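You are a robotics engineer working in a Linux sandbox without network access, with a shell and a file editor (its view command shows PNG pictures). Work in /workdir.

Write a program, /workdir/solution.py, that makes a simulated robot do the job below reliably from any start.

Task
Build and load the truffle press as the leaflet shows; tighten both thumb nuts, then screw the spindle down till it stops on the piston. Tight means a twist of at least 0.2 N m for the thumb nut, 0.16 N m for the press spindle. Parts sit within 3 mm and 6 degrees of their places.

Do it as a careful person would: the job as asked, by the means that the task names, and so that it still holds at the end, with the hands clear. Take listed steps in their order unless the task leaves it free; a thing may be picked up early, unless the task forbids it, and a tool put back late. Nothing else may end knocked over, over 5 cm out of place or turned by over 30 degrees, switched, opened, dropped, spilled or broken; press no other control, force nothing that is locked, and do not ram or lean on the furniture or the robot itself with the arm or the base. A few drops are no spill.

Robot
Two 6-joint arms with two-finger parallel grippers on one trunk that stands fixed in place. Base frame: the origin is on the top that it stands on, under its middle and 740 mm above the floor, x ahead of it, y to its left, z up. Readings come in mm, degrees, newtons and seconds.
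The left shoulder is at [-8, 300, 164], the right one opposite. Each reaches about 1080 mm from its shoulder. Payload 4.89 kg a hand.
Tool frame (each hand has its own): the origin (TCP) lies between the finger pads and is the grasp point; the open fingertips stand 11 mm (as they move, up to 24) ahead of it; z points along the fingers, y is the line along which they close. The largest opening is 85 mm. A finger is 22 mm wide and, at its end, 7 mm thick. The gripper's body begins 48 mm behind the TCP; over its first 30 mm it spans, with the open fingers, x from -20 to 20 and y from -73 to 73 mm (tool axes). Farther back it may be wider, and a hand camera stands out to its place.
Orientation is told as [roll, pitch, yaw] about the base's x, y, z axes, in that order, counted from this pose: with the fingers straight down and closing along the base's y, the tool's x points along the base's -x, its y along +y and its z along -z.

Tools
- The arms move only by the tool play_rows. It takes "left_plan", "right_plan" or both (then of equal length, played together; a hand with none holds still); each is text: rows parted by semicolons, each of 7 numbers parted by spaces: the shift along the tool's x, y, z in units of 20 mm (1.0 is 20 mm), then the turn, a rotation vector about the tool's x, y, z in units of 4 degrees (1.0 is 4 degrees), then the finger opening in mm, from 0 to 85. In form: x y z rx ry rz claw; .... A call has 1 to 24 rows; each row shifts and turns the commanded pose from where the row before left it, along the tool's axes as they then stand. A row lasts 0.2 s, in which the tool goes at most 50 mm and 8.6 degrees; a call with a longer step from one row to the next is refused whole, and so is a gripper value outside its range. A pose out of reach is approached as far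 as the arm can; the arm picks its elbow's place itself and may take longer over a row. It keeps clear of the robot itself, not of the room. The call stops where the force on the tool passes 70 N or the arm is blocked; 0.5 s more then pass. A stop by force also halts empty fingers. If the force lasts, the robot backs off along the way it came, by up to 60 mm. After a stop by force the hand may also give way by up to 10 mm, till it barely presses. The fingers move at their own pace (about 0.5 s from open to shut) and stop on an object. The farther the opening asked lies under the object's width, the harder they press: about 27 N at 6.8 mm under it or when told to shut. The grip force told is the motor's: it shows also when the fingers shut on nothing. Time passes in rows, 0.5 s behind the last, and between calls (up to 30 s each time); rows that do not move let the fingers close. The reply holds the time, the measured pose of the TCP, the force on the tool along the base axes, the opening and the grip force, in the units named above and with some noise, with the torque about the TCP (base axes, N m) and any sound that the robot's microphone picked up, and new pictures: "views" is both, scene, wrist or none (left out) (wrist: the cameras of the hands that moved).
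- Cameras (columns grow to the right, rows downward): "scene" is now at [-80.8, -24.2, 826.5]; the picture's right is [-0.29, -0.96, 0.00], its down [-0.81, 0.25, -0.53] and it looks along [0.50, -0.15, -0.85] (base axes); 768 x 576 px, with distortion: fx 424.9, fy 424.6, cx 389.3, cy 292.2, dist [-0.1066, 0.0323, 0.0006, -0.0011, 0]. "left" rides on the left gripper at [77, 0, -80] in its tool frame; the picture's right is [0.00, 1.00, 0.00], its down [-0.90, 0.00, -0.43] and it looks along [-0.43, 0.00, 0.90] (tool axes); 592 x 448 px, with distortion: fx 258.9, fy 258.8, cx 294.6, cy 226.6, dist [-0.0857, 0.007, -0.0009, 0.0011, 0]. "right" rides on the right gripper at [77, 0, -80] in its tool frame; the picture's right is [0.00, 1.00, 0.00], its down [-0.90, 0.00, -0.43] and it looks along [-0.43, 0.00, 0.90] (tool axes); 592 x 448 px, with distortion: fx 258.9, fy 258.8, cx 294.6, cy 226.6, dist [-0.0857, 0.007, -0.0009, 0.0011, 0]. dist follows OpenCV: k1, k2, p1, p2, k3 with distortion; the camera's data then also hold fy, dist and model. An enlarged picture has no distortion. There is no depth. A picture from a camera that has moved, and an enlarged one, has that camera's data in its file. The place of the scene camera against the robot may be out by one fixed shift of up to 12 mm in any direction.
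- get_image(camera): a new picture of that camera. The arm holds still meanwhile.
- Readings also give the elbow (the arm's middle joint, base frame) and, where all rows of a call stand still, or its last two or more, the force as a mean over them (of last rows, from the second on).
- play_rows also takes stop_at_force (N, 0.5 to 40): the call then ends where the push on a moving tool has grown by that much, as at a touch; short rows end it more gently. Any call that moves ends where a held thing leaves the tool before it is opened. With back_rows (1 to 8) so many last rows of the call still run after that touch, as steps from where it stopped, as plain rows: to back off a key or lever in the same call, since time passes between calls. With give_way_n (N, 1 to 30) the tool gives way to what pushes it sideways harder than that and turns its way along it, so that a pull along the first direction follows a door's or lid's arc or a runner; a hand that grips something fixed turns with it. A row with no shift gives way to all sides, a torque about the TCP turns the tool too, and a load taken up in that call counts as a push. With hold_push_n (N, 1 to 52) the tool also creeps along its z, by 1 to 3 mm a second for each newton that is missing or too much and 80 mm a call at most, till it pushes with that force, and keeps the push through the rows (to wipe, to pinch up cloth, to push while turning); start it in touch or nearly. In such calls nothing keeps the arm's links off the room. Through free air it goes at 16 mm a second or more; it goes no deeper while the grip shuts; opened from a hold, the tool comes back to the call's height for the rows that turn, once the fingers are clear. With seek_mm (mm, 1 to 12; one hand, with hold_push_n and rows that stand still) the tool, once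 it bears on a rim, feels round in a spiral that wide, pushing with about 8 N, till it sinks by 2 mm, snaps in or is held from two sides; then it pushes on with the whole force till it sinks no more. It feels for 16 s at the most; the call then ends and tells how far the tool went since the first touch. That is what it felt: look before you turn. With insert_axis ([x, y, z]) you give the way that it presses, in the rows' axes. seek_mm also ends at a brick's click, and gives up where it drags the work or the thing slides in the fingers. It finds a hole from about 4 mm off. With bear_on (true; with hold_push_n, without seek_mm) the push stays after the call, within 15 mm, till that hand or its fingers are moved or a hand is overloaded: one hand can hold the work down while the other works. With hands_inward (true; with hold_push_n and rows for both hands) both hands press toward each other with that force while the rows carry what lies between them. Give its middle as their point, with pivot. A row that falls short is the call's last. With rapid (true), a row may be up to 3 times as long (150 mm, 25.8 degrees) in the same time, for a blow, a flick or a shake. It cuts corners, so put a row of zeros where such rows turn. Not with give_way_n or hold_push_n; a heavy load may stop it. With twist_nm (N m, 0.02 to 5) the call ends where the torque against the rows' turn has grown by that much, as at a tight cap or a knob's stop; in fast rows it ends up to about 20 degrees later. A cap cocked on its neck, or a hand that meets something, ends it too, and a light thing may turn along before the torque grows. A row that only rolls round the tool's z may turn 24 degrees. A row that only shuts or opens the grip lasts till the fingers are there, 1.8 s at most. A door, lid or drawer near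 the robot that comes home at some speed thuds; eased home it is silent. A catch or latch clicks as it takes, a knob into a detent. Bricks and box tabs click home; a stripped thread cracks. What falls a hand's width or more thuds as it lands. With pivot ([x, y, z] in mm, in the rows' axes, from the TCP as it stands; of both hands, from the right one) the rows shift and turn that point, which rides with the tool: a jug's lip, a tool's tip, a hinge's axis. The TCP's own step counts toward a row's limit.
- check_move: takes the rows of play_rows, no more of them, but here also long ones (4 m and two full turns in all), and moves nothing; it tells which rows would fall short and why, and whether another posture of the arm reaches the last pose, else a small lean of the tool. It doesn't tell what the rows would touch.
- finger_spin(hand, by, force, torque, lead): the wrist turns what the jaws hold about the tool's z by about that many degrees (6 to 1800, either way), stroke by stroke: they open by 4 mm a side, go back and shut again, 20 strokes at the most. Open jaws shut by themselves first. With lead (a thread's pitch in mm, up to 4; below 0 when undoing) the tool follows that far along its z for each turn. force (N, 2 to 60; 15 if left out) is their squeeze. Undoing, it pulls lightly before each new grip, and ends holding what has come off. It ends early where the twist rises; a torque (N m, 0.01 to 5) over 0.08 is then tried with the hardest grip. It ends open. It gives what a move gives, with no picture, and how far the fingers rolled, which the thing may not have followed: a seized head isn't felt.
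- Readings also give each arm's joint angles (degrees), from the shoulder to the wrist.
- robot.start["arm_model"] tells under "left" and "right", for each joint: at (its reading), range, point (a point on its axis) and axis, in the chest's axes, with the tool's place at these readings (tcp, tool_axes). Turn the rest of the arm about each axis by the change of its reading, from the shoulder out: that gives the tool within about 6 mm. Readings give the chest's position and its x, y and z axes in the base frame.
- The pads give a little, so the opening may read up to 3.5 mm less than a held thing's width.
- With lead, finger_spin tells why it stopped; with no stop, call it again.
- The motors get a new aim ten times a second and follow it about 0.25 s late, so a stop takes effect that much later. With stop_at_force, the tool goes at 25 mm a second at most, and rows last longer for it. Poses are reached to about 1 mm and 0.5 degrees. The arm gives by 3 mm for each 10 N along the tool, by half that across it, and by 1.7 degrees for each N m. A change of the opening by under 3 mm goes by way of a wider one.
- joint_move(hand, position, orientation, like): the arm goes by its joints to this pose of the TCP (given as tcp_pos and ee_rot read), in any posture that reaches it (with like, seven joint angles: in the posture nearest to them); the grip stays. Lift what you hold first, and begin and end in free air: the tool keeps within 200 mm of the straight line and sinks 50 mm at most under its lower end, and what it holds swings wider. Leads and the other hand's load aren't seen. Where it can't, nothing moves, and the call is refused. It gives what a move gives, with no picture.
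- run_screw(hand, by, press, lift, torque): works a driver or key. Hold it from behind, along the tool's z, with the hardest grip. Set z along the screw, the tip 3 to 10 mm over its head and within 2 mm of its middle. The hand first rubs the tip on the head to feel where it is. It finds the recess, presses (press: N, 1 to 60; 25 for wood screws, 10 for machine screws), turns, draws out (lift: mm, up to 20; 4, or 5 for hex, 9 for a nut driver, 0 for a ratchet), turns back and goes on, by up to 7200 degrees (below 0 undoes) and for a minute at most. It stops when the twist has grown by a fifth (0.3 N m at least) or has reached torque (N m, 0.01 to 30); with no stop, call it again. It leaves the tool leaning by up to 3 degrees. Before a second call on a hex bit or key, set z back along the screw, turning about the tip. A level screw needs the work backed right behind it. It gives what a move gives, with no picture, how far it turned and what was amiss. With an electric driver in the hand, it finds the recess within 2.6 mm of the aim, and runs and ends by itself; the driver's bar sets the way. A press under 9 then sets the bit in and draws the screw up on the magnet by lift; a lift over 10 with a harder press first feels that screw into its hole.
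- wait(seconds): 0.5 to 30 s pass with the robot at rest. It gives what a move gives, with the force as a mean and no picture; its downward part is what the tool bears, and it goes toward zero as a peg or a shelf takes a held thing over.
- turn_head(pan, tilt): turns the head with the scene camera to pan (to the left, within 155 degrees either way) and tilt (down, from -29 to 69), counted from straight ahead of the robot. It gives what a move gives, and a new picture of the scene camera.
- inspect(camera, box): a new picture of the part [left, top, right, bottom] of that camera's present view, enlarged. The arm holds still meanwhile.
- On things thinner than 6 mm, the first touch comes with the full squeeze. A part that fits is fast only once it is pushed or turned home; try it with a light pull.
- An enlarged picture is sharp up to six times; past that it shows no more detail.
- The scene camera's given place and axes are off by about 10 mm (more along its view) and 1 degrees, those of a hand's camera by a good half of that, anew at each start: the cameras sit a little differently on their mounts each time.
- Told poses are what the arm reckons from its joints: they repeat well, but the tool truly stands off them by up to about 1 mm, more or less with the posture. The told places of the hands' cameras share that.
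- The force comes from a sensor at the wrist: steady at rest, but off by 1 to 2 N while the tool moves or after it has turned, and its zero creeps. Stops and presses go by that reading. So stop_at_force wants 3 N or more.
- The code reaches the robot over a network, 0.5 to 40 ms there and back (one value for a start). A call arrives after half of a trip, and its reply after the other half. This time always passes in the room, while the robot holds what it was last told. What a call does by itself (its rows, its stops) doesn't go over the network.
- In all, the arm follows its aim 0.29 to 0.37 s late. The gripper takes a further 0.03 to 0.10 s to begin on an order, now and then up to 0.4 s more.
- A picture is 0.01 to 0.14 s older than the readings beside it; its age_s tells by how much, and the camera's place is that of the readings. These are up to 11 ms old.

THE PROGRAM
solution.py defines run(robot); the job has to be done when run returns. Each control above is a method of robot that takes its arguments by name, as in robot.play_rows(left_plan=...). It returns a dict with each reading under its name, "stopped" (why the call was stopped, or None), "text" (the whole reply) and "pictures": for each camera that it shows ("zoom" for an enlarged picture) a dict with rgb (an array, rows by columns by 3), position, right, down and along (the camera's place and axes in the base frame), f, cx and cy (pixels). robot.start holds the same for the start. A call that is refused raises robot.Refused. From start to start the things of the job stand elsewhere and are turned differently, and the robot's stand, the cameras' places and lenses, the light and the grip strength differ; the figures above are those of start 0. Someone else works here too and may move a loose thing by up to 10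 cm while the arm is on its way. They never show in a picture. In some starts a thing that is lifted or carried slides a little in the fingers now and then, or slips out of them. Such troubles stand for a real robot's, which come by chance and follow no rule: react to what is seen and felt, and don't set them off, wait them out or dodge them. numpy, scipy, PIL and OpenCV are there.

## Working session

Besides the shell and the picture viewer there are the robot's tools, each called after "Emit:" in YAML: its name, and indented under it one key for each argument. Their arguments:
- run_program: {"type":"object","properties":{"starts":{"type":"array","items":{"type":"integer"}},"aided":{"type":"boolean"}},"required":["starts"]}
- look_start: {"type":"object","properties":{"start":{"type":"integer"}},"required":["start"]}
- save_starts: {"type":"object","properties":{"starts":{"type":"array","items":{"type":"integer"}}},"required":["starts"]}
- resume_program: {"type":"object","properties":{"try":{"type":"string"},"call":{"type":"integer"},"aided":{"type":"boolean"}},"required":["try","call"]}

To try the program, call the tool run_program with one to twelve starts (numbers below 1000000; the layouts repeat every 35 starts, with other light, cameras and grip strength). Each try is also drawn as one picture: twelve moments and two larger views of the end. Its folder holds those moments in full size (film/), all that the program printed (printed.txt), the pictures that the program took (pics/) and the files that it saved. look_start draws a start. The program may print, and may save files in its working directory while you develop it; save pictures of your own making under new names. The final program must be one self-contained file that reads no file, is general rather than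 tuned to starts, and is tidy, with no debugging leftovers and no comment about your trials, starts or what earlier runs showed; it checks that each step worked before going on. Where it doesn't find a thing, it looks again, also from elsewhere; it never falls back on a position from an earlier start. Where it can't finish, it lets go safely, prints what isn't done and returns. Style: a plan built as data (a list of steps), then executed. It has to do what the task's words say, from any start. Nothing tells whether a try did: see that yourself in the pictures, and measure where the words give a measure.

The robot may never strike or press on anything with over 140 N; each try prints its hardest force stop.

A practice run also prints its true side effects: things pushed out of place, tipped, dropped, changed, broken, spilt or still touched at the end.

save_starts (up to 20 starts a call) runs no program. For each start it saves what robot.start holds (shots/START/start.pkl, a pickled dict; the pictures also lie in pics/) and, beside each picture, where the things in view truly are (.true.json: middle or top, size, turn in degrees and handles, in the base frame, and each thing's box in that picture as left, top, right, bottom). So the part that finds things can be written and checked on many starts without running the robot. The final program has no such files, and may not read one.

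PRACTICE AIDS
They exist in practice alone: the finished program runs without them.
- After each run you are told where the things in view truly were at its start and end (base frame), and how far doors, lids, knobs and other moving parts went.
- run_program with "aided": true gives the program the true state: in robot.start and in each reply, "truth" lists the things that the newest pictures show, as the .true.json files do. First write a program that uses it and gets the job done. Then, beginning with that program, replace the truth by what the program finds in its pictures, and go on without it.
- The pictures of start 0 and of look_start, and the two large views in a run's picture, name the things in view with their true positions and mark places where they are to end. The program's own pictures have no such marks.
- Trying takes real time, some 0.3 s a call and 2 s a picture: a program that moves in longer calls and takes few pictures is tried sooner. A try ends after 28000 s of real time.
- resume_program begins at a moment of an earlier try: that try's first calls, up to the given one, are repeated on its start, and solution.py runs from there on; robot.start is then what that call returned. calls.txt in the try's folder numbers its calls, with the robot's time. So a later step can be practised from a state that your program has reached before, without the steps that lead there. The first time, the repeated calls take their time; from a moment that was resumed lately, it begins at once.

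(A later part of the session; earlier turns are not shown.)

```bash
cd /workdir/dev; cat 24_bench.py 25_reach.py
```

```text
# ---------------------------------------------------------------- what is known of the table

# For each kind: how many there are, the least merit of a true find, and the tilts it can rest at, the usual one first.
KINDS = {
    "cup": (1, 0.22, (0, 90, 180)), "holder": (1, 0.25, (0, 180)), "die": (1, 0.16, (0, 180)),
    "barrel": (1, 0.21, (0, 90, 180)), "roll": (1, 0.11, (0, 90)), "piston": (1, 0.26, (0, 90, 128, 180)),
    "crossbar": (1, 0.15, (0, 90, 180)), "nut": (2, 0.15, (0, 90, 180)), "spindle": (1, 0.065, (77, 180)),
    "stand": (1, 0.2, (0,))}
ON_TABLE = (10, 10, 0, 0, 0, 10)


def freedom(thing):
    """How far, in its own axes, a thing that lies loose may be from a rough pose."""
    if on_its_side(thing):
        return 5, 1.5, 5, 6, 6, 0
    return (5, 5, 3, 8, 8, 0) if thing.kind == "roll" else (5, 5, 0, 0, 0, 5 * (thing.kind in LONG))


def best_views(views, thing, count):
    return sorted(views, key=lambda view: -unit(thing.middle - origin(view.pose)) @ (view.pose[:3, 2] - UP))[:count]


def overlap(thing, others):
    return any(other.distance(thinned(thing.skin, 200)).min() < -3 for other in others
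               if length(other.middle - thing.middle) < other.shape.radius + thing.shape.radius)


class Bench:
    """The job's things as last seen, a skyline of everything else, and what has failed so far."""

    def __init__(self):
        self.things, self.heights = [], np.zeros(CELLS, np.float32)
        self.doubted_things, self.shunned_poses, self.kept_clear = [], [], []

    def find(self, kind, seated):
        return [thing for thing in self.things if thing.kind == kind and thing.seated == seated]

    def but(self, thing):
        return [other for other in self.things if other is not thing]

    def without(self, things):
        """The bench as it would be with these things gone."""
        emptied = copy.copy(self)
        emptied.things = [thing for thing in self.things if thing not in things]
        return emptied

    @property
    def loose_parts(self):
        return [thing for thing in self.things if thing.kind in GRIPS and not thing.seated]

    @property
    def press(self):
        return [thing for thing in self.things if thing.seated]

    @property
    def frame(self):
        return self.find("frame", True)[0]

    def set_frame(self, pose):
        """Puts the frame at that pose, and all that is in it."""
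        if not self.things:
            self.things = [Thing(SHAPES["frame"], pose, "frame")]
            self.things[0].seated = True
        if abs(wrap(heading(pose) - heading(self.frame.pose))) > 90:
            pose = pose @ turn(z=180)
        change = pose @ inverse(self.frame.pose)
        for thing in self.press:
            thing.pose = change @ thing.pose

    def take_in(self, views):
        """Finds the frame and every loose thing anew."""
        self.things, first = self.press, not views[0].camera.calibrated
        if first:
            self.calibrate_by_frame(views)
        survey = Survey(views)
        fits = []
        for pose in [self.frame.pose] + [thing.pose for _, thing in survey.likely("frame", 0, 2)]:
            self.set_frame(pose)
            fits.append(fit(best_views(views, self.frame, 5), self.frame, ON_TABLE, self.but(self.frame), reaches=(4, 2, 1)))
        self.set_frame(max(fits, key=lambda found: found.support).pose)
        self.gather(survey, views, lambda tilts: tilts[:1])
        self.gather(survey, views, lambda tilts: tilts[1:])
        if first:
            views[0].camera.calibrated = self.calibrate(views, 0) > 5
        self.heights = with_surroundings(survey.skyline(self.things))

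    def missing(self, kind):
        return KINDS[kind][0] - sum(thing.kind == kind for thing in self.things)

    def gather(self, survey, views, some):
        """Adds the things that are still missing, at some of their tilts, the surest finds first."""
        finds = []
        for kind, (_, least, tilts) in KINDS.items():
            for tilt in some(tilts) if self.missing(kind) else ():
                for score, thing in survey.likely(kind, tilt, self.missing(kind) + 3):
                    if score > least and not overlap(thing, self.things + ROBOT_FEET):
                        found = fit(best_views(views, thing, 4), thing, freedom(thing), self.press,
                                    thing.pose @ thing.shape.belly, reaches=(3, 1.6, 1))
                        finds.append((score * found.support * self.trust(thing.at(found.pose)), thing.at(found.pose)))
        for merit, thing in sorted(finds, key=lambda entry: -entry[0]):
            if merit > KINDS[thing.kind][1] and self.missing(thing.kind) and not overlap(thing, self.things):
                self.things.append(thing)

    def doubt(self, thing):
        self.doubted_things.append(thing.at(thing.pose))

    def trust(self, thing):
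        """Less than 1 where such a thing has already been sought in vain."""
        return 0.7 ** sum(other.kind == thing.kind and length(other.middle - thing.middle) < 8
                          for other in self.doubted_things)

    def calibrate_by_frame(self, views):
        """Closes in on the frame's place and the camera's error together, from one likely place after another."""
        self.things, guesses = self.press, [guess.pose for _, guess in Survey(views).likely("frame", 0, 5)]
        for pose in guesses:
            views[0].camera.error = np.zeros(6)
            self.set_frame(pose)
            if all(self.calibrate(views, span) for span in (36, 18, 8)):
                return
        self.set_frame(guesses[0])
        raise Trouble("the frame is not to be seen")

    def calibrate(self, views, span):
        """Finds how the camera truly sits from the things that stand flat, each sought `span` mm round its place.

        Tells how many things it went by.
        """
        sightings, spacing = [], max(span / 9, 2.0)
        spread = np.maximum(ON_TABLE, (span, span, span, span / 12, span / 12, 0))
        for thing in self.things:
            if thing.kind == "frame" or not thing.seated and lean(thing.pose) < 0.1 and thing.kind != "roll":
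                fits = [fit([view], thing, spread, self.but(thing), reaches=(spacing, 1.2, 0.8),
                            start=search(view, thing, (span, span, 0.8 * span, 0, 0, span / 4), spacing).pose)
                        for view in best_views(views, thing, 8)]
                marks = [found.marks[0] for found in fits if found.support > 0.35]
                if len(marks) > 1:
                    sightings.append((thing, marks))
        if not sightings:
            return 0
        poses = calibrate(views[0].camera, [(thing.pose, marks) for thing, marks in sightings])
        for (thing, _), pose in zip(sightings, poses):
            if thing.seated:
                self.set_frame(pose)
            else:
                thing.pose = pose
        return len(sightings)

    def skyline(self, points):
        return self.heights[cells_of(points)]

    def block(self, thing):
        """Notes that something unseen stands where this thing would."""
        self.heights[cells_of(thing.skin)] = np.maximum(self.heights[cells_of(thing.skin)], 60)

    def gaps(self, thing):
        """For each cell of the table, how far it is to anything other than this thing."""
        free = np.uint8(self.heights < 15)
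        for other in self.but(thing) + ROBOT_FEET + self.kept_clear:
            for piece in other.shape.pieces:
                cv2.fillConvexPoly(free, cv2.convexHull(np.int32(np.c_[cells_of(apply(other.pose, piece))[::-1]])), 0)
        return CELL * cv2.distanceTransform(free, cv2.DIST_L2, 5)

# ---------------------------------------------------------------- the right arm's build

SHOULDER_HEIGHT, UPPER_ARM, FOREARM, SIDESTEP, WRIST, HAND = 164.0, 425.0, 392.0, 134.0, 100.0, 242.0


def wrist_turn(swing, pitch, bend, roll):
    return turn(z=swing) @ turn(y=pitch) @ turn(x=90 - bend) @ turn(z=-roll) @ FINGERS_DOWN


def posture(pose):
    """A tool pose as swing of the arm, reach of the wrist, height of the TCP and three wrist angles.

    Straight lines in these numbers lead round the arm's foot and keep the wrist within its ranges.
    """
    x, y, _ = origin(pose) - HAND * pose[:3, 2] - FOOT
    reach = np.sqrt(max(x * x + y * y - SIDESTEP ** 2, 0.0))
    swing = np.degrees(np.arctan2(y, x) - np.arctan2(SIDESTEP, reach))
    out, side, up = (turn(z=-swing) @ pose)[:3, 2]
    pitch, bend = np.degrees(np.arctan2(-out, -up)), np.degrees(np.arccos(np.clip(side, -1, 1)))
    roll = heading(inverse(wrist_turn(swing, pitch, bend, 0)) @ pose)
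    return np.array([swing, reach, pose[2, 3], pitch, bend, roll])


def tool_pose(numbers):
    swing, reach, height, pitch, bend, roll = numbers
    pose = wrist_turn(swing, pitch, bend, roll)
    pose[:3, 3] = FOOT + apply(turn(z=swing), [reach, SIDESTEP, 0]) + HAND * pose[:3, 2]
    pose[2, 3] = height
    return pose


def limbs(pose):
    """The joint angles for a tool pose, and the arm's pieces as ends and radii of capsules."""
    swing, reach, height, pitch, bend, roll = posture(pose)
    level = height - HAND * pose[2, 2]
    link = np.array([np.cos(np.radians(pitch)), 0, -np.sin(np.radians(pitch))])
    shoulder, wrist = np.array([0, 0, SHOULDER_HEIGHT]), np.array([reach, 0, level]) - WRIST * link
    span = length(wrist - shoulder)
    fold = np.arccos(np.clip((span ** 2 - UPPER_ARM ** 2 - FOREARM ** 2) / (2 * UPPER_ARM * FOREARM), -1, 1))
    rise = (np.arctan2(wrist[0], wrist[2] - SHOULDER_HEIGHT)
            - np.arctan2(FOREARM * np.sin(fold), UPPER_ARM + FOREARM * np.cos(fold)))
    elbow = shoulder + UPPER_ARM * np.array([np.sin(rise), 0, np.cos(rise)])
    side, fingers = np.array([0.0, 1.0, 0.0]), (turn(z=-swing) @ pose)[:3, 2]
    centre = wrist + WRIST * link + SIDESTEP * side
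    ends = np.array([
        [[0, 0, 0], shoulder],
        [shoulder, shoulder + 150 * side],
        [shoulder + 138 * side, elbow + 138 * side],
        [elbow + 7 * side, wrist + 7 * side],
        [wrist, wrist + SIDESTEP * side],
        [wrist + SIDESTEP * side - 15 * link, centre],
        [centre - 15 * fingers, centre + 105 * fingers]])
    rise, fold = np.degrees([rise, fold])
    joints = np.array([swing, rise, fold, rise + fold - pitch, bend, roll])
    return joints, FOOT + apply(turn(z=swing), ends)


def sweep(a, b):
    """Poses half a row apart that lead from a to b round the arm's foot."""
    first, last = posture(a), posture(b)
    rough = [tool_pose(numbers) for numbers in np.linspace(first, last, 9)]
    changes = np.array([difference(p, q) for p, q in zip(rough, rough[1:])])
    count = int(np.ceil(8 * max(length(changes[:, :3]).max() / 45, length(changes[:, 3:]).max() / 8, 0.01)))
    return [tool_pose(numbers) for numbers in np.linspace(first, last, 2 * count + 1)[1:-1]] + [b]
```

```bash
cd /workdir/dev; cat 26_plan.py 30_arm.py
```

```text
# ---------------------------------------------------------------- choosing grasps and ways

LIMB_RADII = np.array([75.0, 84.0, 60.0, 52.0, 64.0, 62.0, 48.0])
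HEAD_POLE = np.array([[0.0, 0.0, 0.0], [-60.0, 0.0, 820.0]])
PARKED_ARM = np.array([[120.0, 270.0, 164.0], [95.0, 285.0, 590.0]])

# How each part is held to be put in: its width there, and the height of the fingertips over its foot.
GRIPS = {"cup": (56, 11), "holder": (62, 4), "die": (33, 10.5), "barrel": (50, 58), "roll": (38, 47),
         "piston": (22, 14), "crossbar": (30, 2.5), "nut": (27.6, 4), "spindle": (47, 79)}

# How far short of a grasp the hand stops to look.
HOVER = 75.0

Hold = namedtuple("Hold", "width held cost")
Grasp = namedtuple("Grasp", "cost hold tool opening")


def off_line(points, ends):
    """The least distance of the points from the line between two ends."""
    way = ends[1] - ends[0]
    return length(points - ends[0] - np.clip((points - ends[0]) @ way / (way @ way), 0, 1)[:, None] * way).min()


def under_shoulder(tool):
    return length(tool[:2, 3] - FOOT[:2]) < 190


def backed(tool, by):
    """The tool drawn back from the table: straight up, or along the fingers where the shoulder is in the way of that."""
    return tool @ shift(z=-by) if under_shoulder(tool) else shift(z=by) @ tool


def margins(tool):
    """How far the arm is from each of its limits at this pose, in degrees or the like."""
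    (swing, rise, fold, wrist, bend, roll), ends = limbs(tool)
    skin, outer = apply(tool, gripper(60).skin[::5]), np.linspace(ends[2:, 0], ends[2:, 1], 12).reshape(-1, 3)
    angles = [158 - fold, (fold - 12) / 3, 160 - abs(swing), rise + 80, wrist + 55, 68 - abs(bend - 90), 171 - abs(roll)]
    gaps = [off_line(skin, ends[0]) - 78, off_line(skin, ends[1]) - 84, off_line(skin, ends[2]) - 80,
            off_line(skin, ends[3]) - 48, off_line(skin, HEAD_POLE) - 60, off_line(outer, HEAD_POLE) - 110,
            off_line(outer, PARKED_ARM) - 150]
    return np.r_[angles, np.divide(gaps, (3, 4, 4, 4, 4, 4, 4))]


def strain(tool):
    """0 for a pose that the arm takes with ease, more near its limits, infinite past them."""
    left = margins(tool)
    return np.maximum(6 - left, 0).sum() / 2 if left.min() > 0 else np.inf


def clearance(points, radii, things):
    """The least gap, counted up to 30 mm, between balls round the points and the things."""
    least, radii = 30.0, np.broadcast_to(radii, len(points))
    for thing in things:
        near = length(points - thing.middle) < thing.shape.radius + radii + least
        if near.any():
            least = min(least, (thing.distance(points[near]) - radii[near]).min())
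    return least


def room(tool, points, things):
    """The least gap of the arm, and of these points that ride on the tool, to the things and to the table."""
    ends = limbs(tool)[1]
    ends[1] += 10 * UP
    middles, radii = np.linspace(ends[1:, 0], ends[1:, 1], 16).reshape(-1, 3), np.tile(LIMB_RADII[1:], 16)
    behind = apply(tool, points[points[:, 2] < -25])
    return min(clearance(apply(tool, points), 0.0, things), clearance(middles, radii, things),
               (middles[:, 2] - radii).min() - 8, behind[:, 2].min(initial=99) - 3)


def risk(bench, tool, points):
    """How much of the wrist, and of these points that ride on the tool, lies where something unknown may stand."""
    def share(placed):
        under = (bench.skyline(placed) > placed[:, 2] + 1) & (length(placed[:, :2] - FOOT[:2]) > 140)
        return np.clip(placed[under, 2] / 60, 0.5, 3).sum() / 15
    ends, underside = limbs(tool)[1][3:], np.vstack([around(8), (around(8) - UP) / 1.4, -UP])
    wrist = np.linspace(ends[:, 0], ends[:, 1], 6).reshape(-1, 1, 3)[1:] + 54 * underside
    return share(apply(tool, points)) + 20 * share(wrist.reshape(-1, 3))


def pose_cost(bench, tool, opening, thing):
    """How awkward it is to have the hand there, at this thing."""
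    cost = strain(tool)
    if cost < np.inf and length(origin(tool) - FOOT) < 360:
        cost = max(cost, *(strain(backed(tool, by)) for by in (HOVER / 2, HOVER)))
    if cost < np.inf:
        skin = gripper(round(opening)).skin
        gap, doubt = room(tool, skin, bench.but(thing)), risk(bench, tool, skin)
        if gap > 0.5 and (gap < 12 or under_shoulder(tool)):
            gap = min(gap, *(room(backed(tool, by), skin, bench.but(thing)) for by in np.linspace(25, HOVER, 3)))
        cost += np.inf if gap < 0.5 or doubt > 50 else (8 / gap) ** 2 + 6 * np.log1p(doubt / 3) + max(doubt / 2, 1.5 * doubt - 14)
        cost += 8 * sum(length(pose[:2, 3] - tool[:2, 3]) < 25 and length(difference(pose, tool)[3:]) < 25
                        for pose in bench.shunned_poses)
    return cost


def scrape(tool, thing):
    """How deep the thing, gripped with the tool there, would go into the shoulder as it is lifted past."""
    lifted = backed(tool, HOVER)
    level = apply(lifted @ inverse(tool), thing.skin) * [1, 1, 0] + SHOULDER_HEIGHT * UP
    return max(LIMB_RADII[1] + 6 - off_line(level, limbs(lifted)[1][1]), 0)


def fits_round(thing, tool, width):
    """Whether the fingers can shut to this width with nothing else of the hand touching the thing."""
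    return clearance(hand(tool, width + 2).skin, 0.0, [thing]) > 0


def upright_holds(kind):
    width, tip = GRIPS[kind]
    return [(0.0, Hold(width, inverse(shift(z=tip + tip_ahead(width)) @ FINGERS_DOWN), 0.0))]


@lru_cache(maxsize=None)
def leaning_holds(kind, tilt):
    """Ways to grip across a round stretch of a thing that rests at this tilt: (place of that axis, hold).

    An upright hand is best, except for a thing that has to be turned over.
    """
    shape, holds = SHAPES[kind], []
    tubes = shape.solids[shape.solids[:, 4] > 0]
    stretches = tubes[tubes[:, 4] == 6] if kind == "frame" else tubes[tubes[:, 4] > 10]
    for x, _, _, _, radius, _, low, high in stretches:
        core = Thing(Shape(tubes[tubes[:, 0] == x] - [x, 0, 0, 0, 0, 0, 0, 0]), resting(shape, tilt, 0))
        for slant, side in itertools.product(range(-70, 71, 10), (90, -90) if tilt % 180 else (90,)):
            hold = best_hold(core, 2 * radius, low, high, turn(x=slant) @ turn(z=side) @ FINGERS_DOWN)
            if hold:
                awkward = (70 - abs(slant)) / 3 if tilt == 180 else abs(slant) / 12
                holds.append((x, hold._replace(cost=hold.cost + awkward + abs(x) / 8)))
    return holds


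def best_hold(thing, width, low, high, attitude):
    """Places the pads, at this attitude of the tool, over as much of the stretch from low to high as they can."""
    tip = tip_ahead(width)
    axis = apply(thing.pose, np.arange(low + 0.5, high)[:, None] * UP)
    places = axis.mean(0) + np.mgrid[-50:51:2, 0:1, -70:41:2].reshape(3, -1).T @ attitude[:3, :3].T
    lowest = min(hand(attitude, opening).skin[:, 2].min() for opening in (width, min(width + 22, 85)))
    places = places[places[:, 2] + lowest > 2]
    local = (axis - places[:, None]) @ attitude[:3, :3]
    touch = ((np.abs(local[..., 0]) < 9.5) & (np.abs(local[..., 2] - tip + 18.5) < 17)).sum(1)
    costs = 15 / np.clip(touch, 1e-3, 24) + length(local - [0, 0, tip - 12]).min(1) / 10 + length(local.mean(1)) / 100
    for i in np.argsort(costs)[:150]:
        tool = shift(*places[i]) @ attitude
        if touch[i] >= 3 and fits_round(thing, tool, width):
            return Hold(width, inverse(tool) @ thing.pose, costs[i])
    return None


def any_holds(thing):
    """All holds on a thing as it rests; right by the arm's foot, also those with the very tips of the fingers."""
    tilts = KINDS[thing.kind][2] if thing.kind in KINDS else (0,)
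    holds = leaning_holds(thing.kind, min(tilts, key=lambda tilt: abs(tilt - lean(thing.pose))))
    if on_its_side(thing) or length(thing.middle[:2] - FOOT[:2]) > 125:
        return holds
    return holds + [(x, Hold(width, held @ shift(*7 * unit(held[2, :3] * [1, 1, 0])), cost + 1))
                    for x, (width, held, cost) in holds if abs(held[2, 2]) < 0.9]


def working_holds(thing):
    """The holds by which a thing, as it rests, can go straight into the press."""
    if standing(thing):
        return upright_holds(thing.kind)
    if thing.kind != "spindle" or not on_its_side(thing):
        return []
    return [(x, hold._replace(cost=hold.cost + lean(hold.held @ FINGERS_DOWN) / 8 + 15 * (hold.held[0, 3] < 0)))
            for x, hold in leaning_holds("spindle", 77)]


def grasps(bench, thing, holds):
    """These holds from every side that the thing allows, the best first.

    The heavy frame stays upright only if the fingers close along the line of its posts.
    """
    found = []
    for (x, hold), spin in itertools.product(holds, [0] if on_its_side(thing) else range(0, 360, 10)):
        tool = thing.pose @ shift(x) @ turn(z=spin) @ inverse(hold.held)
        if thing.kind in LONG:
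            hold = hold._replace(held=inverse(tool) @ thing.pose)
            if thing.kind == "frame" and (abs(hold.held[1, 0]) < 0.98 or room(tool, thing.skin[:0], [thing]) < 6):
                continue
            if not fits_round(thing, tool, hold.width):
                continue
        for play, extra in ((22, 0), (11, 3)):
            opening = min(hold.width + play, 85)
            cost = pose_cost(bench, tool, opening, thing)
            if cost < np.inf:
                found.append(Grasp(hold.cost + cost + extra + scrape(tool, thing) * (not thing.seated), hold, tool, opening))
            if cost < 5 or strain(tool) == np.inf:
                break
    return sorted(found, key=lambda grasp: grasp.cost)


def release_opening(hold):
    return min(hold.width + 10, 85)


def ranked_goals(bench, thing, hold, goals):
    """Of the goals (cost, pose of the thing), those that can be reached with this hold, the best first."""
    costs = [(cost + pose_cost(bench, pose @ inverse(hold.held), release_opening(hold), thing), pose)
             for cost, pose in goals]
    return sorted((entry for entry in costs if entry[0] < np.inf), key=lambda entry: entry[0])


def laden(hold, thing):
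    """Points on the hand and on the thing that it holds, in the tool frame."""
    return np.vstack([gripper(round(hold.width)).skin, apply(hold.held, thing.shape.skin)])


def carries(bench, thing, holds, goals_for):
    """Grasps from which the thing can be brought to one of the goals, the best first."""
    ranked, pairs = {}, []
    for grasp in grasps(bench, thing, holds):
        if len(pairs) > 30:
            break
        key = grasp.hold.held.tobytes()
        if key not in ranked:
            ranked[key] = ranked_goals(bench, thing, grasp.hold, goals_for(grasp.hold))
        pairs += [(grasp.cost + cost, grasp) for cost, _ in ranked[key][:1]]
    return [grasp for _, grasp in sorted(pairs, key=lambda pair: pair[0])]


def blockers(bench, thing, holds):
    """The loose parts that are in the way of the best of these holds on the thing."""
    others = bench.without([thing]).loose_parts
    for _, _, tool, opening in grasps(bench.without(others), thing, holds)[:1]:
        skin = gripper(round(opening)).skin
        return [other for other in others for by in (0, HOVER)
                if room(backed(tool, by), skin, [other]) < min(8, room(backed(tool, by), skin, []))]
    return []


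def free_spots(gaps):
    """The most open places of the table that the hand reaches with ease."""
    spots = np.mgrid[150:640:10, -730:80:10, 0:1].reshape(3, -1).T.astype(float)
    spots = spots[(np.abs(length(spots - FOOT) - 450) < 150) & (length(spots) > 220)]
    return spots[np.argsort(-gaps[cells_of(spots)])[:500]]


def rest_tilts(thing):
    """The tilts at which to put a thing down: as it belongs, or at least nearer to that than it lies."""
    if thing.kind == "spindle":
        return (77, 95, 115) if lean(thing.pose) > 130 else (77,)
    if thing.kind == "barrel" and lean(thing.pose) > 130:
        return (90,)
    return [tilt for tilt in (0, 20, 35, 50, 60, 70, 80, 90) if tilt <= max(lean(thing.pose) - 60, 0)]


def table_goals(gaps, thing, hold):
    """For each way that this hold lets the thing be put down, the best place on the open table: (cost, pose).

    A thing that is being turned over may be let go a little above the table, to leave room for the hand.
    If it was hemmed in and the hand is upright, it may also just be moved as it lies.
    """
    goals, spots, tilts = [], free_spots(gaps), rest_tilts(thing)
    prices = {tilt: (tilt - tilts[0]) / 3 for tilt in tilts}
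    if not standing(thing) and gaps[cells_of(thing.middle)] < 110 and thing.pose[2, :3] @ hold.held[2, :3] < -0.96:
        prices.setdefault(lean(thing.pose), max(prices.values()) + 8)
    for tilt in {side * tilt for tilt in prices for side in (1, -1)}:
        pose = turn(*tilt * hold.held[1, :3]) @ shift(*-thing.shape.middle)
        pose = shift(z=-apply(pose, thing.shape.skin)[:, 2].min()) @ pose
        skin = hand(pose @ inverse(hold.held), release_opening(hold)).skin
        fall = np.clip(9 - skin[:, 2].min(), 0, 35) * (lean(thing.pose) > 160 and abs(tilt) < 90)
        points = np.vstack([thing.at(pose).skin, skin])
        points = points[points[:, 2] < 50]
        footprint = points[np.r_[np.unique(points[:, :2] // 9, axis=0, return_index=True)[1],
                                 cv2.convexHull(np.float32(points[:, :2]), returnPoints=False)[:, 0]]]
        wanted = 25 if standing(thing) else 60
        for yaw in range(0, 360, 20):
            gap = gaps[cells_of(spots[:, None] + apply(turn(z=yaw), footprint))].min(1)
            costs = (wanted / np.clip(gap, 1, 2.2 * wanted)) ** 2 + length(spots - thing.middle) / 300
            if gap[costs.argmin()] > 7:
                place = shift(*spots[costs.argmin()] + fall * UP)
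                goals.append((costs.min() + prices[abs(tilt)] + fall / 6, place @ turn(z=yaw) @ pose))
    return goals


def in_reach(pose):
    """Whether the hand can come straight down on a press that stands there, and the shoulder can swing past it."""
    middle, *posts = length(apply(pose, [[x, 0, 0] for x in (0, *POSTS)]) - FOOT)
    return 285 < middle < 740 and min(posts) > 244


def frame_path(bench):
    """The best straight way for the frame to come within reach: the frame along it, and the loose parts in it."""
    frame, found = bench.frame, []
    gaps, plate = bench.without(bench.loose_parts).gaps(frame), frame.skin[frame.skin[:, 2] < 1]
    for direction, far in itertools.product(around(36), range(30, 300, 10)):
        shifts = np.linspace(0.2, 1, 5)[:, None] * far * direction
        gap = gaps[cells_of(plate + shifts[:, None])].min()
        if gap > 5 and in_reach(shift(*shifts[-1]) @ frame.pose):
            path = [frame.at(shift(*by) @ frame.pose) for by in shifts]
            parts = [part for part in bench.loose_parts if clearance(thinned(part.skin, 80), 0.0, path) < 14]
            cramped = max(320 - length(path[-1].middle[:2] - FOOT[:2]), 0) / 30 + (15 / gap) ** 2
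            found.append((far / 100 + len(parts) + cramped, path, parts))
    if not found:
        raise Trouble("there is no room to move the frame")
    return min(found, key=lambda entry: entry[0])[1:]


def can_lead(bench, grasp, path):
    """Whether the arm, with this grasp on the frame, keeps clear of everything along that path."""
    tools = [frame.pose @ inverse(grasp.hold.held) for frame in path]
    return all(pose_cost(bench, tool, grasp.opening, bench.frame) < np.inf and room(tool, frame.skin[:0], [frame]) > 6
               for tool, frame in zip(tools, path))


def raised(pose, height):
    return shift(z=max(height - pose[2, 3], 0)) @ pose


def ways(bench, start, goal, points, things):
    """Clear ways from start to goal for these points on the tool, the lowest first: rows up, and rows across and down."""
    least_room, least_margins = min(3, room(start, points[:0], things) - 1), np.minimum(margins(start) - 2, 0)

    def clear(tool):
        placed = apply(tool, points)
        return ((margins(tool) > least_margins).all() and placed[:, 2].min() > 70 and off_line(placed, limbs(tool)[1][1]) > 78
                and risk(bench, shift(z=-10) @ tool, points) < 0.3
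                and clearance(placed, 0.0, things) > 12 and room(tool, points[:0], things) > least_room)
    top = max(start[2, 3], goal[2, 3])
    for height in np.r_[np.arange(top, 520, 20), np.arange(start[2, 3], top - 10, 20)]:
        first, last = raised(start, height), raised(goal, height)
        if clear(last) and strain(last) < np.inf:
            swing, _, _, _, _, roll = (posture(first) + posture(last)) / 2
            detour = tool_pose([swing, 400, height, 0, 90, roll])
            for across in (sweep(first, last), sweep(first, detour) + sweep(detour, last)):
                if all(map(clear, across)):
                    rise = between(start, first, 35) if height > start[2, 3] else []
                    yield rise, across[1::2] + [last] + between(last, goal, 35)

# ---------------------------------------------------------------- moving

class Arm:
    """One arm: keeps count of its commanded pose and of its latest readings."""

    def __init__(self, robot, side):
        self.robot, self.side = robot, side
        self.read(robot.start)
        self.aim, self.claw = self.pose, min(self.opening, 85)
        self.lens = robot.start["pictures"][side]
        self.camera = Camera(self.lens, self.pose)

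    def read(self, reply):
        attitude = np.eye(4)
        attitude[:3, :3] = Rotation.from_euler("xyz", reply[self.side + "_ee_rot"], degrees=True).as_matrix()
        self.pose = shift(*reply[self.side + "_tcp_pos"]) @ attitude @ FINGERS_DOWN
        self.opening = max(reply[self.side + "_opening"], 0.0)
        return reply

    def rows(self, poses):
        changes = [difference(a, b) / [20, 20, 20, 4, 4, 4] for a, b in zip([self.aim] + poses, poses)]
        return {self.side + "_plan": "; ".join(" ".join(f"{value:.5f}" for value in (*change, self.claw))
                                               for change in changes)}

    def ask(self, control, **arguments):
        try:
            return getattr(self.robot, control)(**arguments)
        except self.robot.Refused as refusal:
            raise Trouble(f"the robot refused {control}: {refusal}") from None

    def reaches(self, poses):
        try:
            return "fall short" not in self.ask("check_move", **self.rows(list(thinned(np.array(poses), 24))))["text"]
        except Trouble:
            return False

    def can_move(self, goal):
        return self.reaches(between(self.aim, goal, 6))

    def play(self, poses, **options):
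        """Runs through the poses, a row each; tells why it was stopped, if it was."""
        for first in range(0, len(poses), 24):
            part = poses[first:first + 24]
            reply = self.read(self.ask("play_rows", **self.rows(part), **options))
            stopped = reply["stopped"] or ("out of reach" if "out of reach" in reply["text"] else None)
            self.aim = self.pose if stopped or {"hold_push_n", "twist_nm"} & set(options) else part[-1]
            if stopped and "left the tool" in stopped:
                raise Trouble("what the hand held has slipped out")
            if stopped:
                return stopped
        return None

    def follow(self, poses, rest=3):
        """Goes through free air and comes to rest."""
        stopped = self.play(poses + poses[-1:] * rest)
        if stopped:
            raise Trouble(f"the {self.side} arm was stopped: {stopped}")
        self.aim = self.aim @ step(0.3 * difference(self.aim, self.pose) * (rest >= 3))

    def move(self, goal, most=45.0, rest=3):
        self.follow(between(self.aim, goal, most), rest)

    def feel(self, goal, most, force):
        """Goes slowly to the goal, or till it touches."""
        return self.play(between(self.aim, goal, most) + [goal], stop_at_force=force)

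    def settle(self, goal):
        """Takes up what the joints' friction leaves of a move; it comes from above each time."""
        for _ in range(3):
            if length(origin(self.pose)[:2] - origin(goal)[:2]) < 0.45 and length(difference(self.pose, goal)[3:]) < 0.4:
                break
            self.aim = self.pose
            self.play([shift(z=4) @ goal, shift(z=2) @ goal, goal, goal])

    def grip(self, opening):
        self.claw = opening
        self.play([self.aim] * 2)

    def seek(self):
        """Bears down lightly and feels round for the hole."""
        self.play([self.aim] * 2, hold_push_n=10, seek_mm=2.5, insert_axis=(-self.aim[2, :3]).tolist())

    def spin(self, by, pitch, torque):
        """Turns what lies between the fingers along its thread; tells how far, and whether the twist rose to the torque."""
        reply = self.read(self.ask("finger_spin", hand=self.side, by=by, force=15, torque=torque, lead=pitch))
        self.aim, self.claw = self.pose, min(self.opening, 85)
        return abs(reply["fingers rolled"]), "torque" in (reply["stopped"] or "")

    def meets_twist(self, torque):
        """Turns slowly on by a few degrees; tells whether the twist grew by that much."""
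        return "torque" in (self.play(between(self.aim, self.aim @ turn(z=6), most_turn=0.251), twist_nm=torque) or "")

    def view(self, picture):
        return View(picture, self.camera, self.pose, [hand(self.pose, min(self.opening, 85))])

    def look(self):
        return self.view(self.ask("get_image", camera=self.side)["pictures"][self.side])

    def zoom(self, points, margin):
        """An enlarged picture of the part of the view that holds these points, with a margin in mm."""
        whole = self.view(self.lens)
        pixels = np.clip(whole.project(points), 0, whole.size)
        low, high = pixels.min(0), pixels.max(0)
        half = whole.size * np.clip(((high - low + 2 * margin / whole.scale(points.mean(0))) / whole.size).max(), 1 / 6, 1) / 2
        middle = np.clip((low + high) / 2, half, whole.size - half)
        box = [int(round(value)) for value in (*(middle - half), *(middle + half))]
        return self.view(self.ask("inspect", camera=self.side, box=box)["pictures"]["zoom"])
```

```bash
cd /workdir/dev; cat 40_job.py 90_run.py
```

```text
# ---------------------------------------------------------------- handling things

# Places for looking over the table, as swing of the arm, reach of the wrist and roll of the hand.
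LOOKOUTS = ((-88, 205, -70), (-50, 400, -80), (-38, 390, -165), (-30, 190, -120), (-7, 375, -165),
            (2, 230, 0), (20, 280, 110), (34, 520, 165), (31, 475, 60), (50, 355, 40))
MORE_LOOKOUTS = ((-120, 260, -60), (-75, 420, -150), (-20, 560, -120), (15, 600, -100), (55, 560, -150), (45, 640, 90))
LOOK_ROUND = ((220, -140), (220, -20), (220, 100), (420, 160), (420, 40), (420, -80))
LOOKOUT_HEIGHT = 330.0

# The share of a thing's edges that a close look must show: to settle it at once, and to count at all.
CLEAR_SIGHT, LEAST_SIGHT = 0.62, 0.36

# What a step may end with: a check that failed, or a picture that the sums can make nothing of.
MISHAPS = (Trouble, ValueError, LookupError, cv2.error)


class Handler:
    """The right arm, what it knows of the table, and what it holds."""

    def __init__(self, robot):
        self.robot, self.arm, self.bench = robot, Arm(robot, "right"), Bench()
        self.load = self.hold = None

    # -------- getting about

    def carried(self):
        """The load where the hand has it now."""
        return self.load.at(self.arm.pose @ self.hold.held)

    def travel(self, goal, opening=None, then=()):
        """Goes to that tool pose, if there is a clear way and the arm can go on from there; tells whether it went."""
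        points = laden(self.hold, self.load) if self.load else gripper(round(max(opening, self.arm.opening))).skin
        for rise, rest in itertools.islice(ways(self.bench, self.arm.aim, goal, points, self.bench.but(self.load)), 6):
            if self.arm.reaches(rise + rest + list(then)):
                if opening and abs(opening - self.arm.claw) > 1:
                    self.arm.follow(rise, rest=0)
                    self.arm.claw, rise = opening, []
                self.approach(rise + rise[-1:] + rest, points)
                return True
        return False

    def approach(self, poses, points, rest=3):
        """Runs through the poses, but feels its way down where these points on the tool might meet something unknown."""
        unsure = len(list(itertools.takewhile(lambda tool: risk(self.bench, tool, points) > 2, poses[::-1])))
        self.arm.follow(poses[:len(poses) - unsure], rest)
        if unsure and self.arm.feel(poses[-1], 5, 6):
            raise Trouble("something is in the hand's way")

    def withdraw(self, by):
        self.arm.move(backed(self.arm.aim, by), 12)

    # -------- looking

    def get_ready(self):
        """Takes the left arm out of the way, and sees roughly where the frame is before the right one swings."""
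        left = Arm(self.robot, "left")
        left.move(raised(left.aim, 340), rest=1)
        left.move(shift(380, 400, 340) @ FINGERS_DOWN, rest=0)
        picture = left.ask("get_image", camera="scene")["pictures"]["scene"]
        survey = Survey([View(picture, Camera(picture, np.eye(4)), np.eye(4))])
        self.bench.things = [Thing(Shape([tube(0, 190, 80)]), survey.likely("frame", 0, 1)[0][1].pose)]

    def look_from(self, lookouts):
        """Pictures from those of the lookouts that the arm can get to, beginning at the nearer end."""
        return [self.arm.look() for swing, reach, roll in lookouts[::1 if posture(self.arm.aim)[0] < 0 else -1]
                if self.travel(tool_pose([swing, reach, LOOKOUT_HEIGHT, 0, 90, roll]), 85)]

    def survey(self):
        """Looks over the whole table; from more places if the frame bars the arm's swing, or if a part is missing."""
        views = self.look_from(LOOKOUTS)
        if len(views) < 7:
            views = self.look_from([(posture(self.arm.aim)[0], reach, roll) for reach, roll in LOOK_ROUND]) or views
            if not views:
                raise Trouble("there is no way to look over the table")
            if not self.arm.camera.calibrated:
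                self.bench.calibrate_by_frame(views)
            views += self.look_from(LOOKOUTS)
        self.bench.take_in(views)
        if any(map(self.bench.missing, GRIPS)):
            self.bench.take_in(views + self.look_from(MORE_LOOKOUTS))

    def measure(self, thing, leeways, others, about=None, either_way_up=False):
        """The thing's pose from a close look; each further leeway is tried only if the one before doesn't do."""
        view, best = self.arm.zoom(thing.skin, max(leeways[0][:3]) + 4), Fit(thing.pose, LEAST_SIGHT - 0.05, [])
        for leeway in leeways:
            found = locate(view, thing, leeway, others, about)
            best = found if found.support > best.support + 0.05 else best
            if best.support > CLEAR_SIGHT:
                break
        if either_way_up:
            found = locate(view, turned_over(thing), leeways[0], others, about)
            # A nut's underside shows nearly all the edges of its top too, so a draw means that it is upside down.
            bonus = (thing.kind == "nut") * (0.15 if standing(thing) else -0.15)
            best = found if found.support + bonus > max(best.support + 0.03, CLEAR_SIGHT - 0.07) else best
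        if not best.marks:
            self.bench.doubt(thing)
            raise Trouble(f"the {thing.kind} is not where it should be")
        return best.pose

    def measure_resting(self, thing):
        yaw = 6 * (thing.kind in LONG)
        if on_its_side(thing):
            return self.measure(thing, [(8, 1.5, 10, 14, 8, 0)], self.bench.but(thing), thing.pose @ thing.shape.belly)
        top = thing.pose @ shift(z=thing.shape.height * standing(thing))
        leeways = [(10, 10, 0, 0, 0, yaw)] + [(4, 4, 5, 12, 12, yaw / 4)] * (not thing.seated)
        return self.measure(thing, leeways, self.bench.but(thing), top, not thing.seated and 180 in KINDS[thing.kind][2])

    def measure_load(self):
        """Sees how the load truly sits between the pads."""
        yaw = 6 * (self.load.kind in LONG)
        pose = self.measure(self.carried(), [(6, 1.5, 8, 1.5, 10, yaw), (14, 1.5, 14, 1.5, 24, yaw)], [], self.arm.pose)
        self.hold = self.hold._replace(held=inverse(self.arm.pose) @ pose)

    def felt_height(self, thing, foot):
        """Feels with the shut fingertips how much higher the thing stands than with its foot at that height."""
        on_top = shift(0, thing.shape.bore + 1 if thing.shape.bore > 7 else 0, thing.shape.height + tip_ahead(0) + 2)
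        grasp = self.hover(grasps(self.bench, thing, [(0.0, Hold(0, inverse(on_top @ FINGERS_DOWN), 0.0))]), 22)
        if not grasp:
            raise Trouble(f"the {thing.kind} can't be felt for")
        level = foot + thing.shape.height + tip_ahead(0)
        self.arm.grip(0)
        self.arm.feel(shift(z=level - 8 - self.arm.aim[2, 3]) @ self.arm.aim, 2.5, 4)
        height = self.arm.pose[2, 3] - level
        self.withdraw(30)
        return height

    # -------- taking and putting down

    def hover(self, options, height):
        """Goes that far short of the first of these grasps that the arm can get to, and returns it."""
        for grasp in options[:16]:
            if self.travel(backed(grasp.tool, height), grasp.opening) and self.arm.can_move(grasp.tool):
                return grasp
        return None

    def grip(self, thing, options):
        """Shuts the fingers on the thing by one of these grasps, and returns its hold."""
        grasp = self.hover(options, HOVER)
        if not grasp:
            return None
        pose = self.measure_resting(thing)
        tool, thing.pose = pose @ inverse(thing.pose) @ grasp.tool, pose
        if length(difference(grasp.tool, tool)[3:]) > 90:
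            return None
        if pose_cost(self.bench, tool, grasp.opening, thing) == np.inf or not self.arm.can_move(tool):
            self.bench.shunned_poses.append(tool)
            return None
        over = thing.skin[:, 2].max() + 12 - hand(tool, grasp.opening).skin[:, 2].min()
        self.approach(between(self.arm.aim, backed(tool, min(over, HOVER)), 22), gripper(round(grasp.opening)).skin, 1)
        if self.arm.feel(tool, 4, 6):
            if self.arm.pose[2, 3] - tool[2, 3] > 4:
                raise Trouble(f"something is in the way of the fingers at the {thing.kind}")
            self.withdraw(1.5)
        self.arm.grip(0)
        if abs(self.arm.opening - grasp.hold.width) > 3.5:
            self.arm.grip(grasp.opening)
            raise Trouble(f"the fingers missed the {thing.kind}")
        return grasp.hold

    def take(self, thing, options):
        self.hold = self.grip(thing, options)
        self.load = thing if self.hold else None
        if self.load and under_shoulder(self.arm.aim):
            self.withdraw(HOVER)
        return bool(self.load)

    def bring(self, goals, height, last_resorts=()):
        """Takes the load to that height over the best of the goals (cost, pose); tells which it was."""
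        for goal in [pose for _, pose in ranked_goals(self.bench, self.load, self.hold, goals)[:8]] + list(last_resorts):
            tool = goal @ inverse(self.hold.held)
            if self.travel(backed(tool, height), then=[tool]):
                return goal
        raise Trouble(f"there is no way to bring the {self.load.kind} there")

    def let_go(self):
        thing, self.load = self.load, None
        self.arm.grip(release_opening(self.hold))
        self.withdraw(45)
        return thing

    def set_down(self):
        """Puts the load on a free spot of the table, or else back where it was."""
        goal = self.bring(table_goals(self.bench.gaps(self.load), self.load, self.hold), HOVER, [self.load.pose])
        tool = goal @ inverse(self.hold.held)
        if not self.arm.feel(backed(tool, 15), 5, 8):
            self.arm.feel(shift(z=-8 * (self.load.at(goal).skin[:, 2].min() < 4)) @ tool, 2.5, 4)
        if self.arm.pose[2, 3] - tool[2, 3] > 16:
            self.bench.block(self.load.at(goal))
            raise Trouble(f"something is under the {self.load.kind}")
        thing = self.let_go()
        thing.pose = goal
        # What was let go askew has to be found again; the barrel lies still, and no picture would tell its ends apart.
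        if lean(goal) > 3 and not (thing.kind == "barrel" and lean(goal) > 85):
            self.survey()

    def shift_aside(self, thing):
        """Moves a thing to where it is easier to grip, and turns it towards the upright; tells whether it could."""
        gaps = self.bench.gaps(thing)
        if not self.take(thing, carries(self.bench, thing, any_holds(thing), lambda hold: table_goals(gaps, thing, hold))):
            return False
        self.set_down()
        return True

    def make_way(self, thing):
        """Shifts one of the parts that keep the hand from this thing."""
        if not any(map(self.shift_aside, blockers(self.bench, thing, any_holds(thing)))):
            if not grasps(self.bench, thing, any_holds(thing)):
                self.bench.doubt(thing)
            raise Trouble(f"the hand can't get at the {thing.kind}")

    def fetch(self, kind, goals):
        """Picks up such a part so that it can go to one of the goals."""
        def take_as_it_lies(thing, dearest):
            options = carries(self.bench, thing, working_holds(thing), lambda hold: goals)
            return self.take(thing, [grasp for grasp in options if grasp.cost < dearest + 30 * (kind == "spindle")])
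        for patience in (12, 40, np.inf, np.inf):
            loose = self.bench.find(kind, False)
            if not loose:
                raise Trouble(f"the {kind} is not to be seen")
            if any(take_as_it_lies(thing, patience) for thing in loose):
                return
            if not self.shift_aside(loose[0]):
                if any(take_as_it_lies(thing, np.inf) for thing in loose):
                    return
                self.make_way(loose[0])
        raise Trouble(f"the {kind} can't be gripped as it must be")

    # -------- getting out of trouble

    def free_hand(self):
        if self.arm.opening < 2:
            self.load = None
        if self.load:
            self.set_down()
        elif self.arm.pose[2, 3] < LOOKOUT_HEIGHT:
            here = self.arm.aim
            outward = shift(*HOVER * (UP + unit((origin(here) - FOOT) * [1, 1, 0]))) @ here
            for goal in itertools.islice(filter(self.arm.can_move, (backed(here, HOVER), outward)), 1):
                self.arm.move(goal, 12)

    def lower_here(self):
        """The last resort with a load: straight down till something bears it."""
        if self.load:
            self.arm.feel(shift(z=-self.carried().skin[:, 2].min() - 5) @ self.arm.aim, 5, 5)
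            self.let_go()

    def attempt(self, action, details):
        """Does a step; after any trouble it frees the hand, looks over the table again and tries anew."""
        for failures in range(8):
            try:
                if failures:
                    self.free_hand()
                    self.survey()
                return action(self, *details)
            except MISHAPS as trouble:
                reason = str(trouble)
                print("Trouble:", reason)
                self.bench.shunned_poses.append(self.arm.aim)
        raise Trouble(reason)

    def stand_clear(self):
        """Leaves the hand empty and well above everything."""
        for action in (self.free_hand, self.lower_here, lambda: self.arm.move(raised(self.arm.aim, 400), 25)):
            try:
                action()
            except MISHAPS as trouble:
                print("Trouble:", trouble)


# ---------------------------------------------------------------- building the press

# Where a part goes: the part that guides it, its place along the line of the posts, and the heights of its foot:
# where it enters, where it is let go, how much higher than that is still in, where it then rests, and where it ends.
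Seat = namedtuple("Seat", "kind guide x entry release slack rest end")

OVER_PRESS = 207.0


class Builder(Handler):
    """The steps of the job."""

    unsure_seat = None

    def place_frame(self):
        """Moves the frame if it stands where the hand can't come down on it; what lies in its way goes first."""
        for _ in range(8):
            self.bench.kept_clear = []
            if in_reach(self.bench.frame.pose):
                return
            self.bench.kept_clear, parts = frame_path(self.bench)
            if not parts:
                self.carry_frame(self.bench.kept_clear)
            elif not any(map(self.shift_aside, parts)):
                self.make_way(parts[0])
        raise Trouble("the frame can't be brought within reach")

    def carry_frame(self, path):
        """Lifts the frame by a post, just off the table, and takes it slowly along that path."""
        frame = self.bench.frame
        options = [grasp for grasp in grasps(self.bench, frame, any_holds(frame)) if can_lead(self.bench, grasp, path)]
        self.hold = self.grip(frame, options)
        if not self.hold:
            return self.make_way(frame)
        try:
            if not self.arm.feel(shift(z=20) @ self.arm.aim, 2.5, 30):
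                self.arm.feel(shift(z=20) @ path[-1].pose @ inverse(self.hold.held), 5, 12)
            self.arm.feel(shift(z=-28) @ self.arm.aim, 2.5, 12)
        finally:
            self.arm.grip(release_opening(self.hold) + 12)
        self.withdraw(HOVER)
        self.bench.set_frame(path[-1].pose)
        return self.survey()

    def seat_pose(self, seat, height):
        return self.bench.frame.pose @ shift(seat.x, 0, height)

    def occupant(self, seat):
        """The part that is known to be in that seat, or None."""
        place = origin(self.seat_pose(seat, seat.rest))
        return next((thing for thing in self.bench.find(seat.kind, True) if length(origin(thing.pose) - place) < 25), None)

    def measure_press(self, kind):
        """Sees where that part of the press truly is."""
        thing = self.bench.find(kind, True)[0]
        others = [other for other in self.bench.press if other is not thing] + ([self.carried()] if self.load else [])
        pose = self.measure(thing, [(10, 10, 0, 0, 0, 6 * (kind in LONG))], others)
        self.bench.set_frame(pose @ inverse(thing.pose) @ self.bench.frame.pose)

    def insert(self, seat):
        """Fetches a part, lines it up over its seat and lowers it in."""
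        goals = [(0, self.seat_pose(seat, seat.release) @ turn(z=spin))
                 for spin in range(0, 360, 180 if seat.kind in LONG else 10)]
        self.fetch(seat.kind, goals)
        goal = inverse(self.bench.frame.pose) @ self.bring(goals, OVER_PRESS - seat.release)
        for _ in range(3):
            self.measure_load()
            self.measure_press(seat.guide)
            part = self.bench.frame.pose @ goal
            if seat.kind not in LONG:
                part = part @ turn(z=heading(inverse(part) @ self.carried().pose))
            tool = part @ inverse(self.hold.held)
            if room(tool, gripper(round(self.hold.width)).skin, self.bench.but(self.load)) < -3:
                raise Trouble(f"the {seat.kind} has slid too far in the fingers")
            self.arm.move(shift(z=OVER_PRESS - seat.release) @ tool, 4, rest=1)
            if self.feed(tool, seat):
                return
            self.arm.move(shift(z=OVER_PRESS - seat.release) @ tool, 8)
        raise Trouble(f"the {seat.kind} does not go in")

    def feed(self, tool, seat):
        """Lowers the load to that tool pose, feeling round where it catches; tells whether it got there."""
        entry = shift(z=seat.entry - seat.release + 4) @ tool
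        if self.arm.feel(entry, 5, 10) and self.arm.pose[2, 3] > entry[2, 3] + 2:
            return False
        self.arm.settle(entry)
        for seeks in range(3):
            if seeks:
                self.arm.seek()
            self.arm.feel(shift(z=min(tool[2, 3] - 4 - self.arm.aim[2, 3], 0)) @ self.arm.aim, 1.8, 8)
            if self.arm.pose[2, 3] - tool[2, 3] < seat.slack:
                return True
        return False

    def sits(self, thing, seat, low, high):
        """Looks where the part is.  It counts as seated if its foot is between those heights of the seat."""
        expected = thing.at(self.seat_pose(seat, (low + high) / 2))
        leeways = [(3, 3, 6 + (high - low) / 2, 1.5, 1.5, 0), (5, 5, 14, 8, 8, 0)]
        thing.pose = self.measure(expected, leeways, [other for other in self.bench.press if other is not thing])
        goal = self.seat_pose(seat, np.clip(thing.pose[2, 3], low, high))
        off = difference(goal @ thing.shape.belly, thing.pose @ thing.shape.belly)
        thing.seated = length(off[:2]) < 5 and abs(off[2]) < 6 and length(off[3:]) < 5
        if thing.seated:
            thing.pose = goal
        return thing.seated

    def look_in_seat(self, seat):
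        """Looks and feels anew what the seat holds; a part that is there but sits askew counts as loose."""
        self.bench.things = self.bench.but(self.occupant(seat))
        thing = Thing(SHAPES[seat.kind], self.seat_pose(seat, seat.release), seat.kind)
        self.bench.things.insert(0, thing)
        if not self.hover(grasps(self.bench, thing, upright_holds(seat.kind)), 50):
            raise Trouble("there is no way to look into the press")
        try:
            self.sits(thing, seat, seat.end, seat.rest)
            there = self.felt_height(thing, seat.end) > -3.5
        except Trouble:
            there = False
        if not there:
            self.bench.things.remove(thing)

    def put_in(self, seat):
        if seat is self.unsure_seat or self.bench.missing(seat.kind):
            self.look_in_seat(seat)
        if not self.occupant(seat):
            self.insert(seat)
            self.unsure_seat = seat
            if not self.sits(self.let_go(), seat, seat.rest, seat.rest):
                raise Trouble(f"the {seat.kind} does not sit right")
        self.unsure_seat = None

    def screw_home(self, seat, pitch, torque):
        """Turns the part from above till it is tight, proves the twist with a slow turn, and feels how far down it is."""
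        if seat is self.unsure_seat:
            self.put_in(seat)
        thing, self.unsure_seat = self.occupant(seat), seat
        if not self.grip(thing, grasps(self.bench, thing, upright_holds(seat.kind))):
            raise Trouble(f"the {seat.kind} can't be gripped from above")
        tight = False
        for _ in range(6):
            turned, risen = self.arm.spin(900, pitch, torque)
            thing.pose = shift(z=-min(pitch * turned / 360, thing.pose[2, 3] - seat.end)) @ thing.pose
            if risen:
                self.arm.grip(0)
                tight = self.arm.meets_twist(torque)
            if tight:
                break
        self.arm.grip(GRIPS[seat.kind][0] + 14)
        self.withdraw(45)
        if not tight:
            raise Trouble(f"the {seat.kind} does not get tight")
        if abs(self.felt_height(thing, seat.end)) > 2.7:
            raise Trouble(f"the {seat.kind} has not gone all the way down")
        thing.pose, self.unsure_seat = self.seat_pose(seat, seat.end), None


# ---------------------------------------------------------------- the plan

NUTS = [Seat("nut", "crossbar", x, 190, 185.4, 2.6, 185.4, 180) for x in POSTS]
SPINDLE = Seat("spindle", "crossbar", 0, 180, 173, 3.5, 173, 158)

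# Each step: what it brings about, how it is done, and with what.  A thread is given by its pitch and a twist in N m.
PLAN = [
    ("left hand out of the way", Builder.get_ready),
    ("parts found", Builder.survey),
    ("frame within reach", Builder.place_frame),
    ("catch cup in the ring", Builder.put_in, Seat("cup", "frame", 0, 20, 16, 2, 16, 16)),
    ("die holder over the posts", Builder.put_in, Seat("holder", "frame", 0, 166, 56, 3, 56, 56)),
    ("die in its holder", Builder.put_in, Seat("die", "holder", 0, 74, 68.5, 1.5, 60, 60)),
    ("barrel on the die", Builder.put_in, Seat("barrel", "holder", 0, 76, 64, 3, 64, 64)),
    ("paste roll in the barrel", Builder.put_in, Seat("roll", "barrel", 0, 144, 105, 10, 76, 76)),
    ("piston on the roll", Builder.put_in, Seat("piston", "barrel", 0, 144, 134, 4, 134, 134)),
    ("crossbar on the posts", Builder.put_in, Seat("crossbar", "frame", 0, 190, 166, 3, 166, 166)),
    ("first thumb nut on its stud", Builder.put_in, NUTS[0]),
    ("first thumb nut tight", Builder.screw_home, NUTS[0], 0.8, 0.3),
    ("second thumb nut on its stud", Builder.put_in, NUTS[1]),
    ("second thumb nut tight", Builder.screw_home, NUTS[1], 0.8, 0.3),
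    ("spindle in the crossbar", Builder.put_in, SPINDLE),
    ("spindle down on the piston", Builder.screw_home, SPINDLE, 3, 0.25),
]


def run(robot):
    builder = Builder(robot)
    for done, (name, action, *details) in enumerate(PLAN):
        try:
            builder.attempt(action, details)
        except Trouble as trouble:
            print(f"Giving up, as {trouble}. Not done:", "; ".join(name for name, *_ in PLAN[done:]))
            break
        print("Done:", name)
    builder.stand_clear()
```

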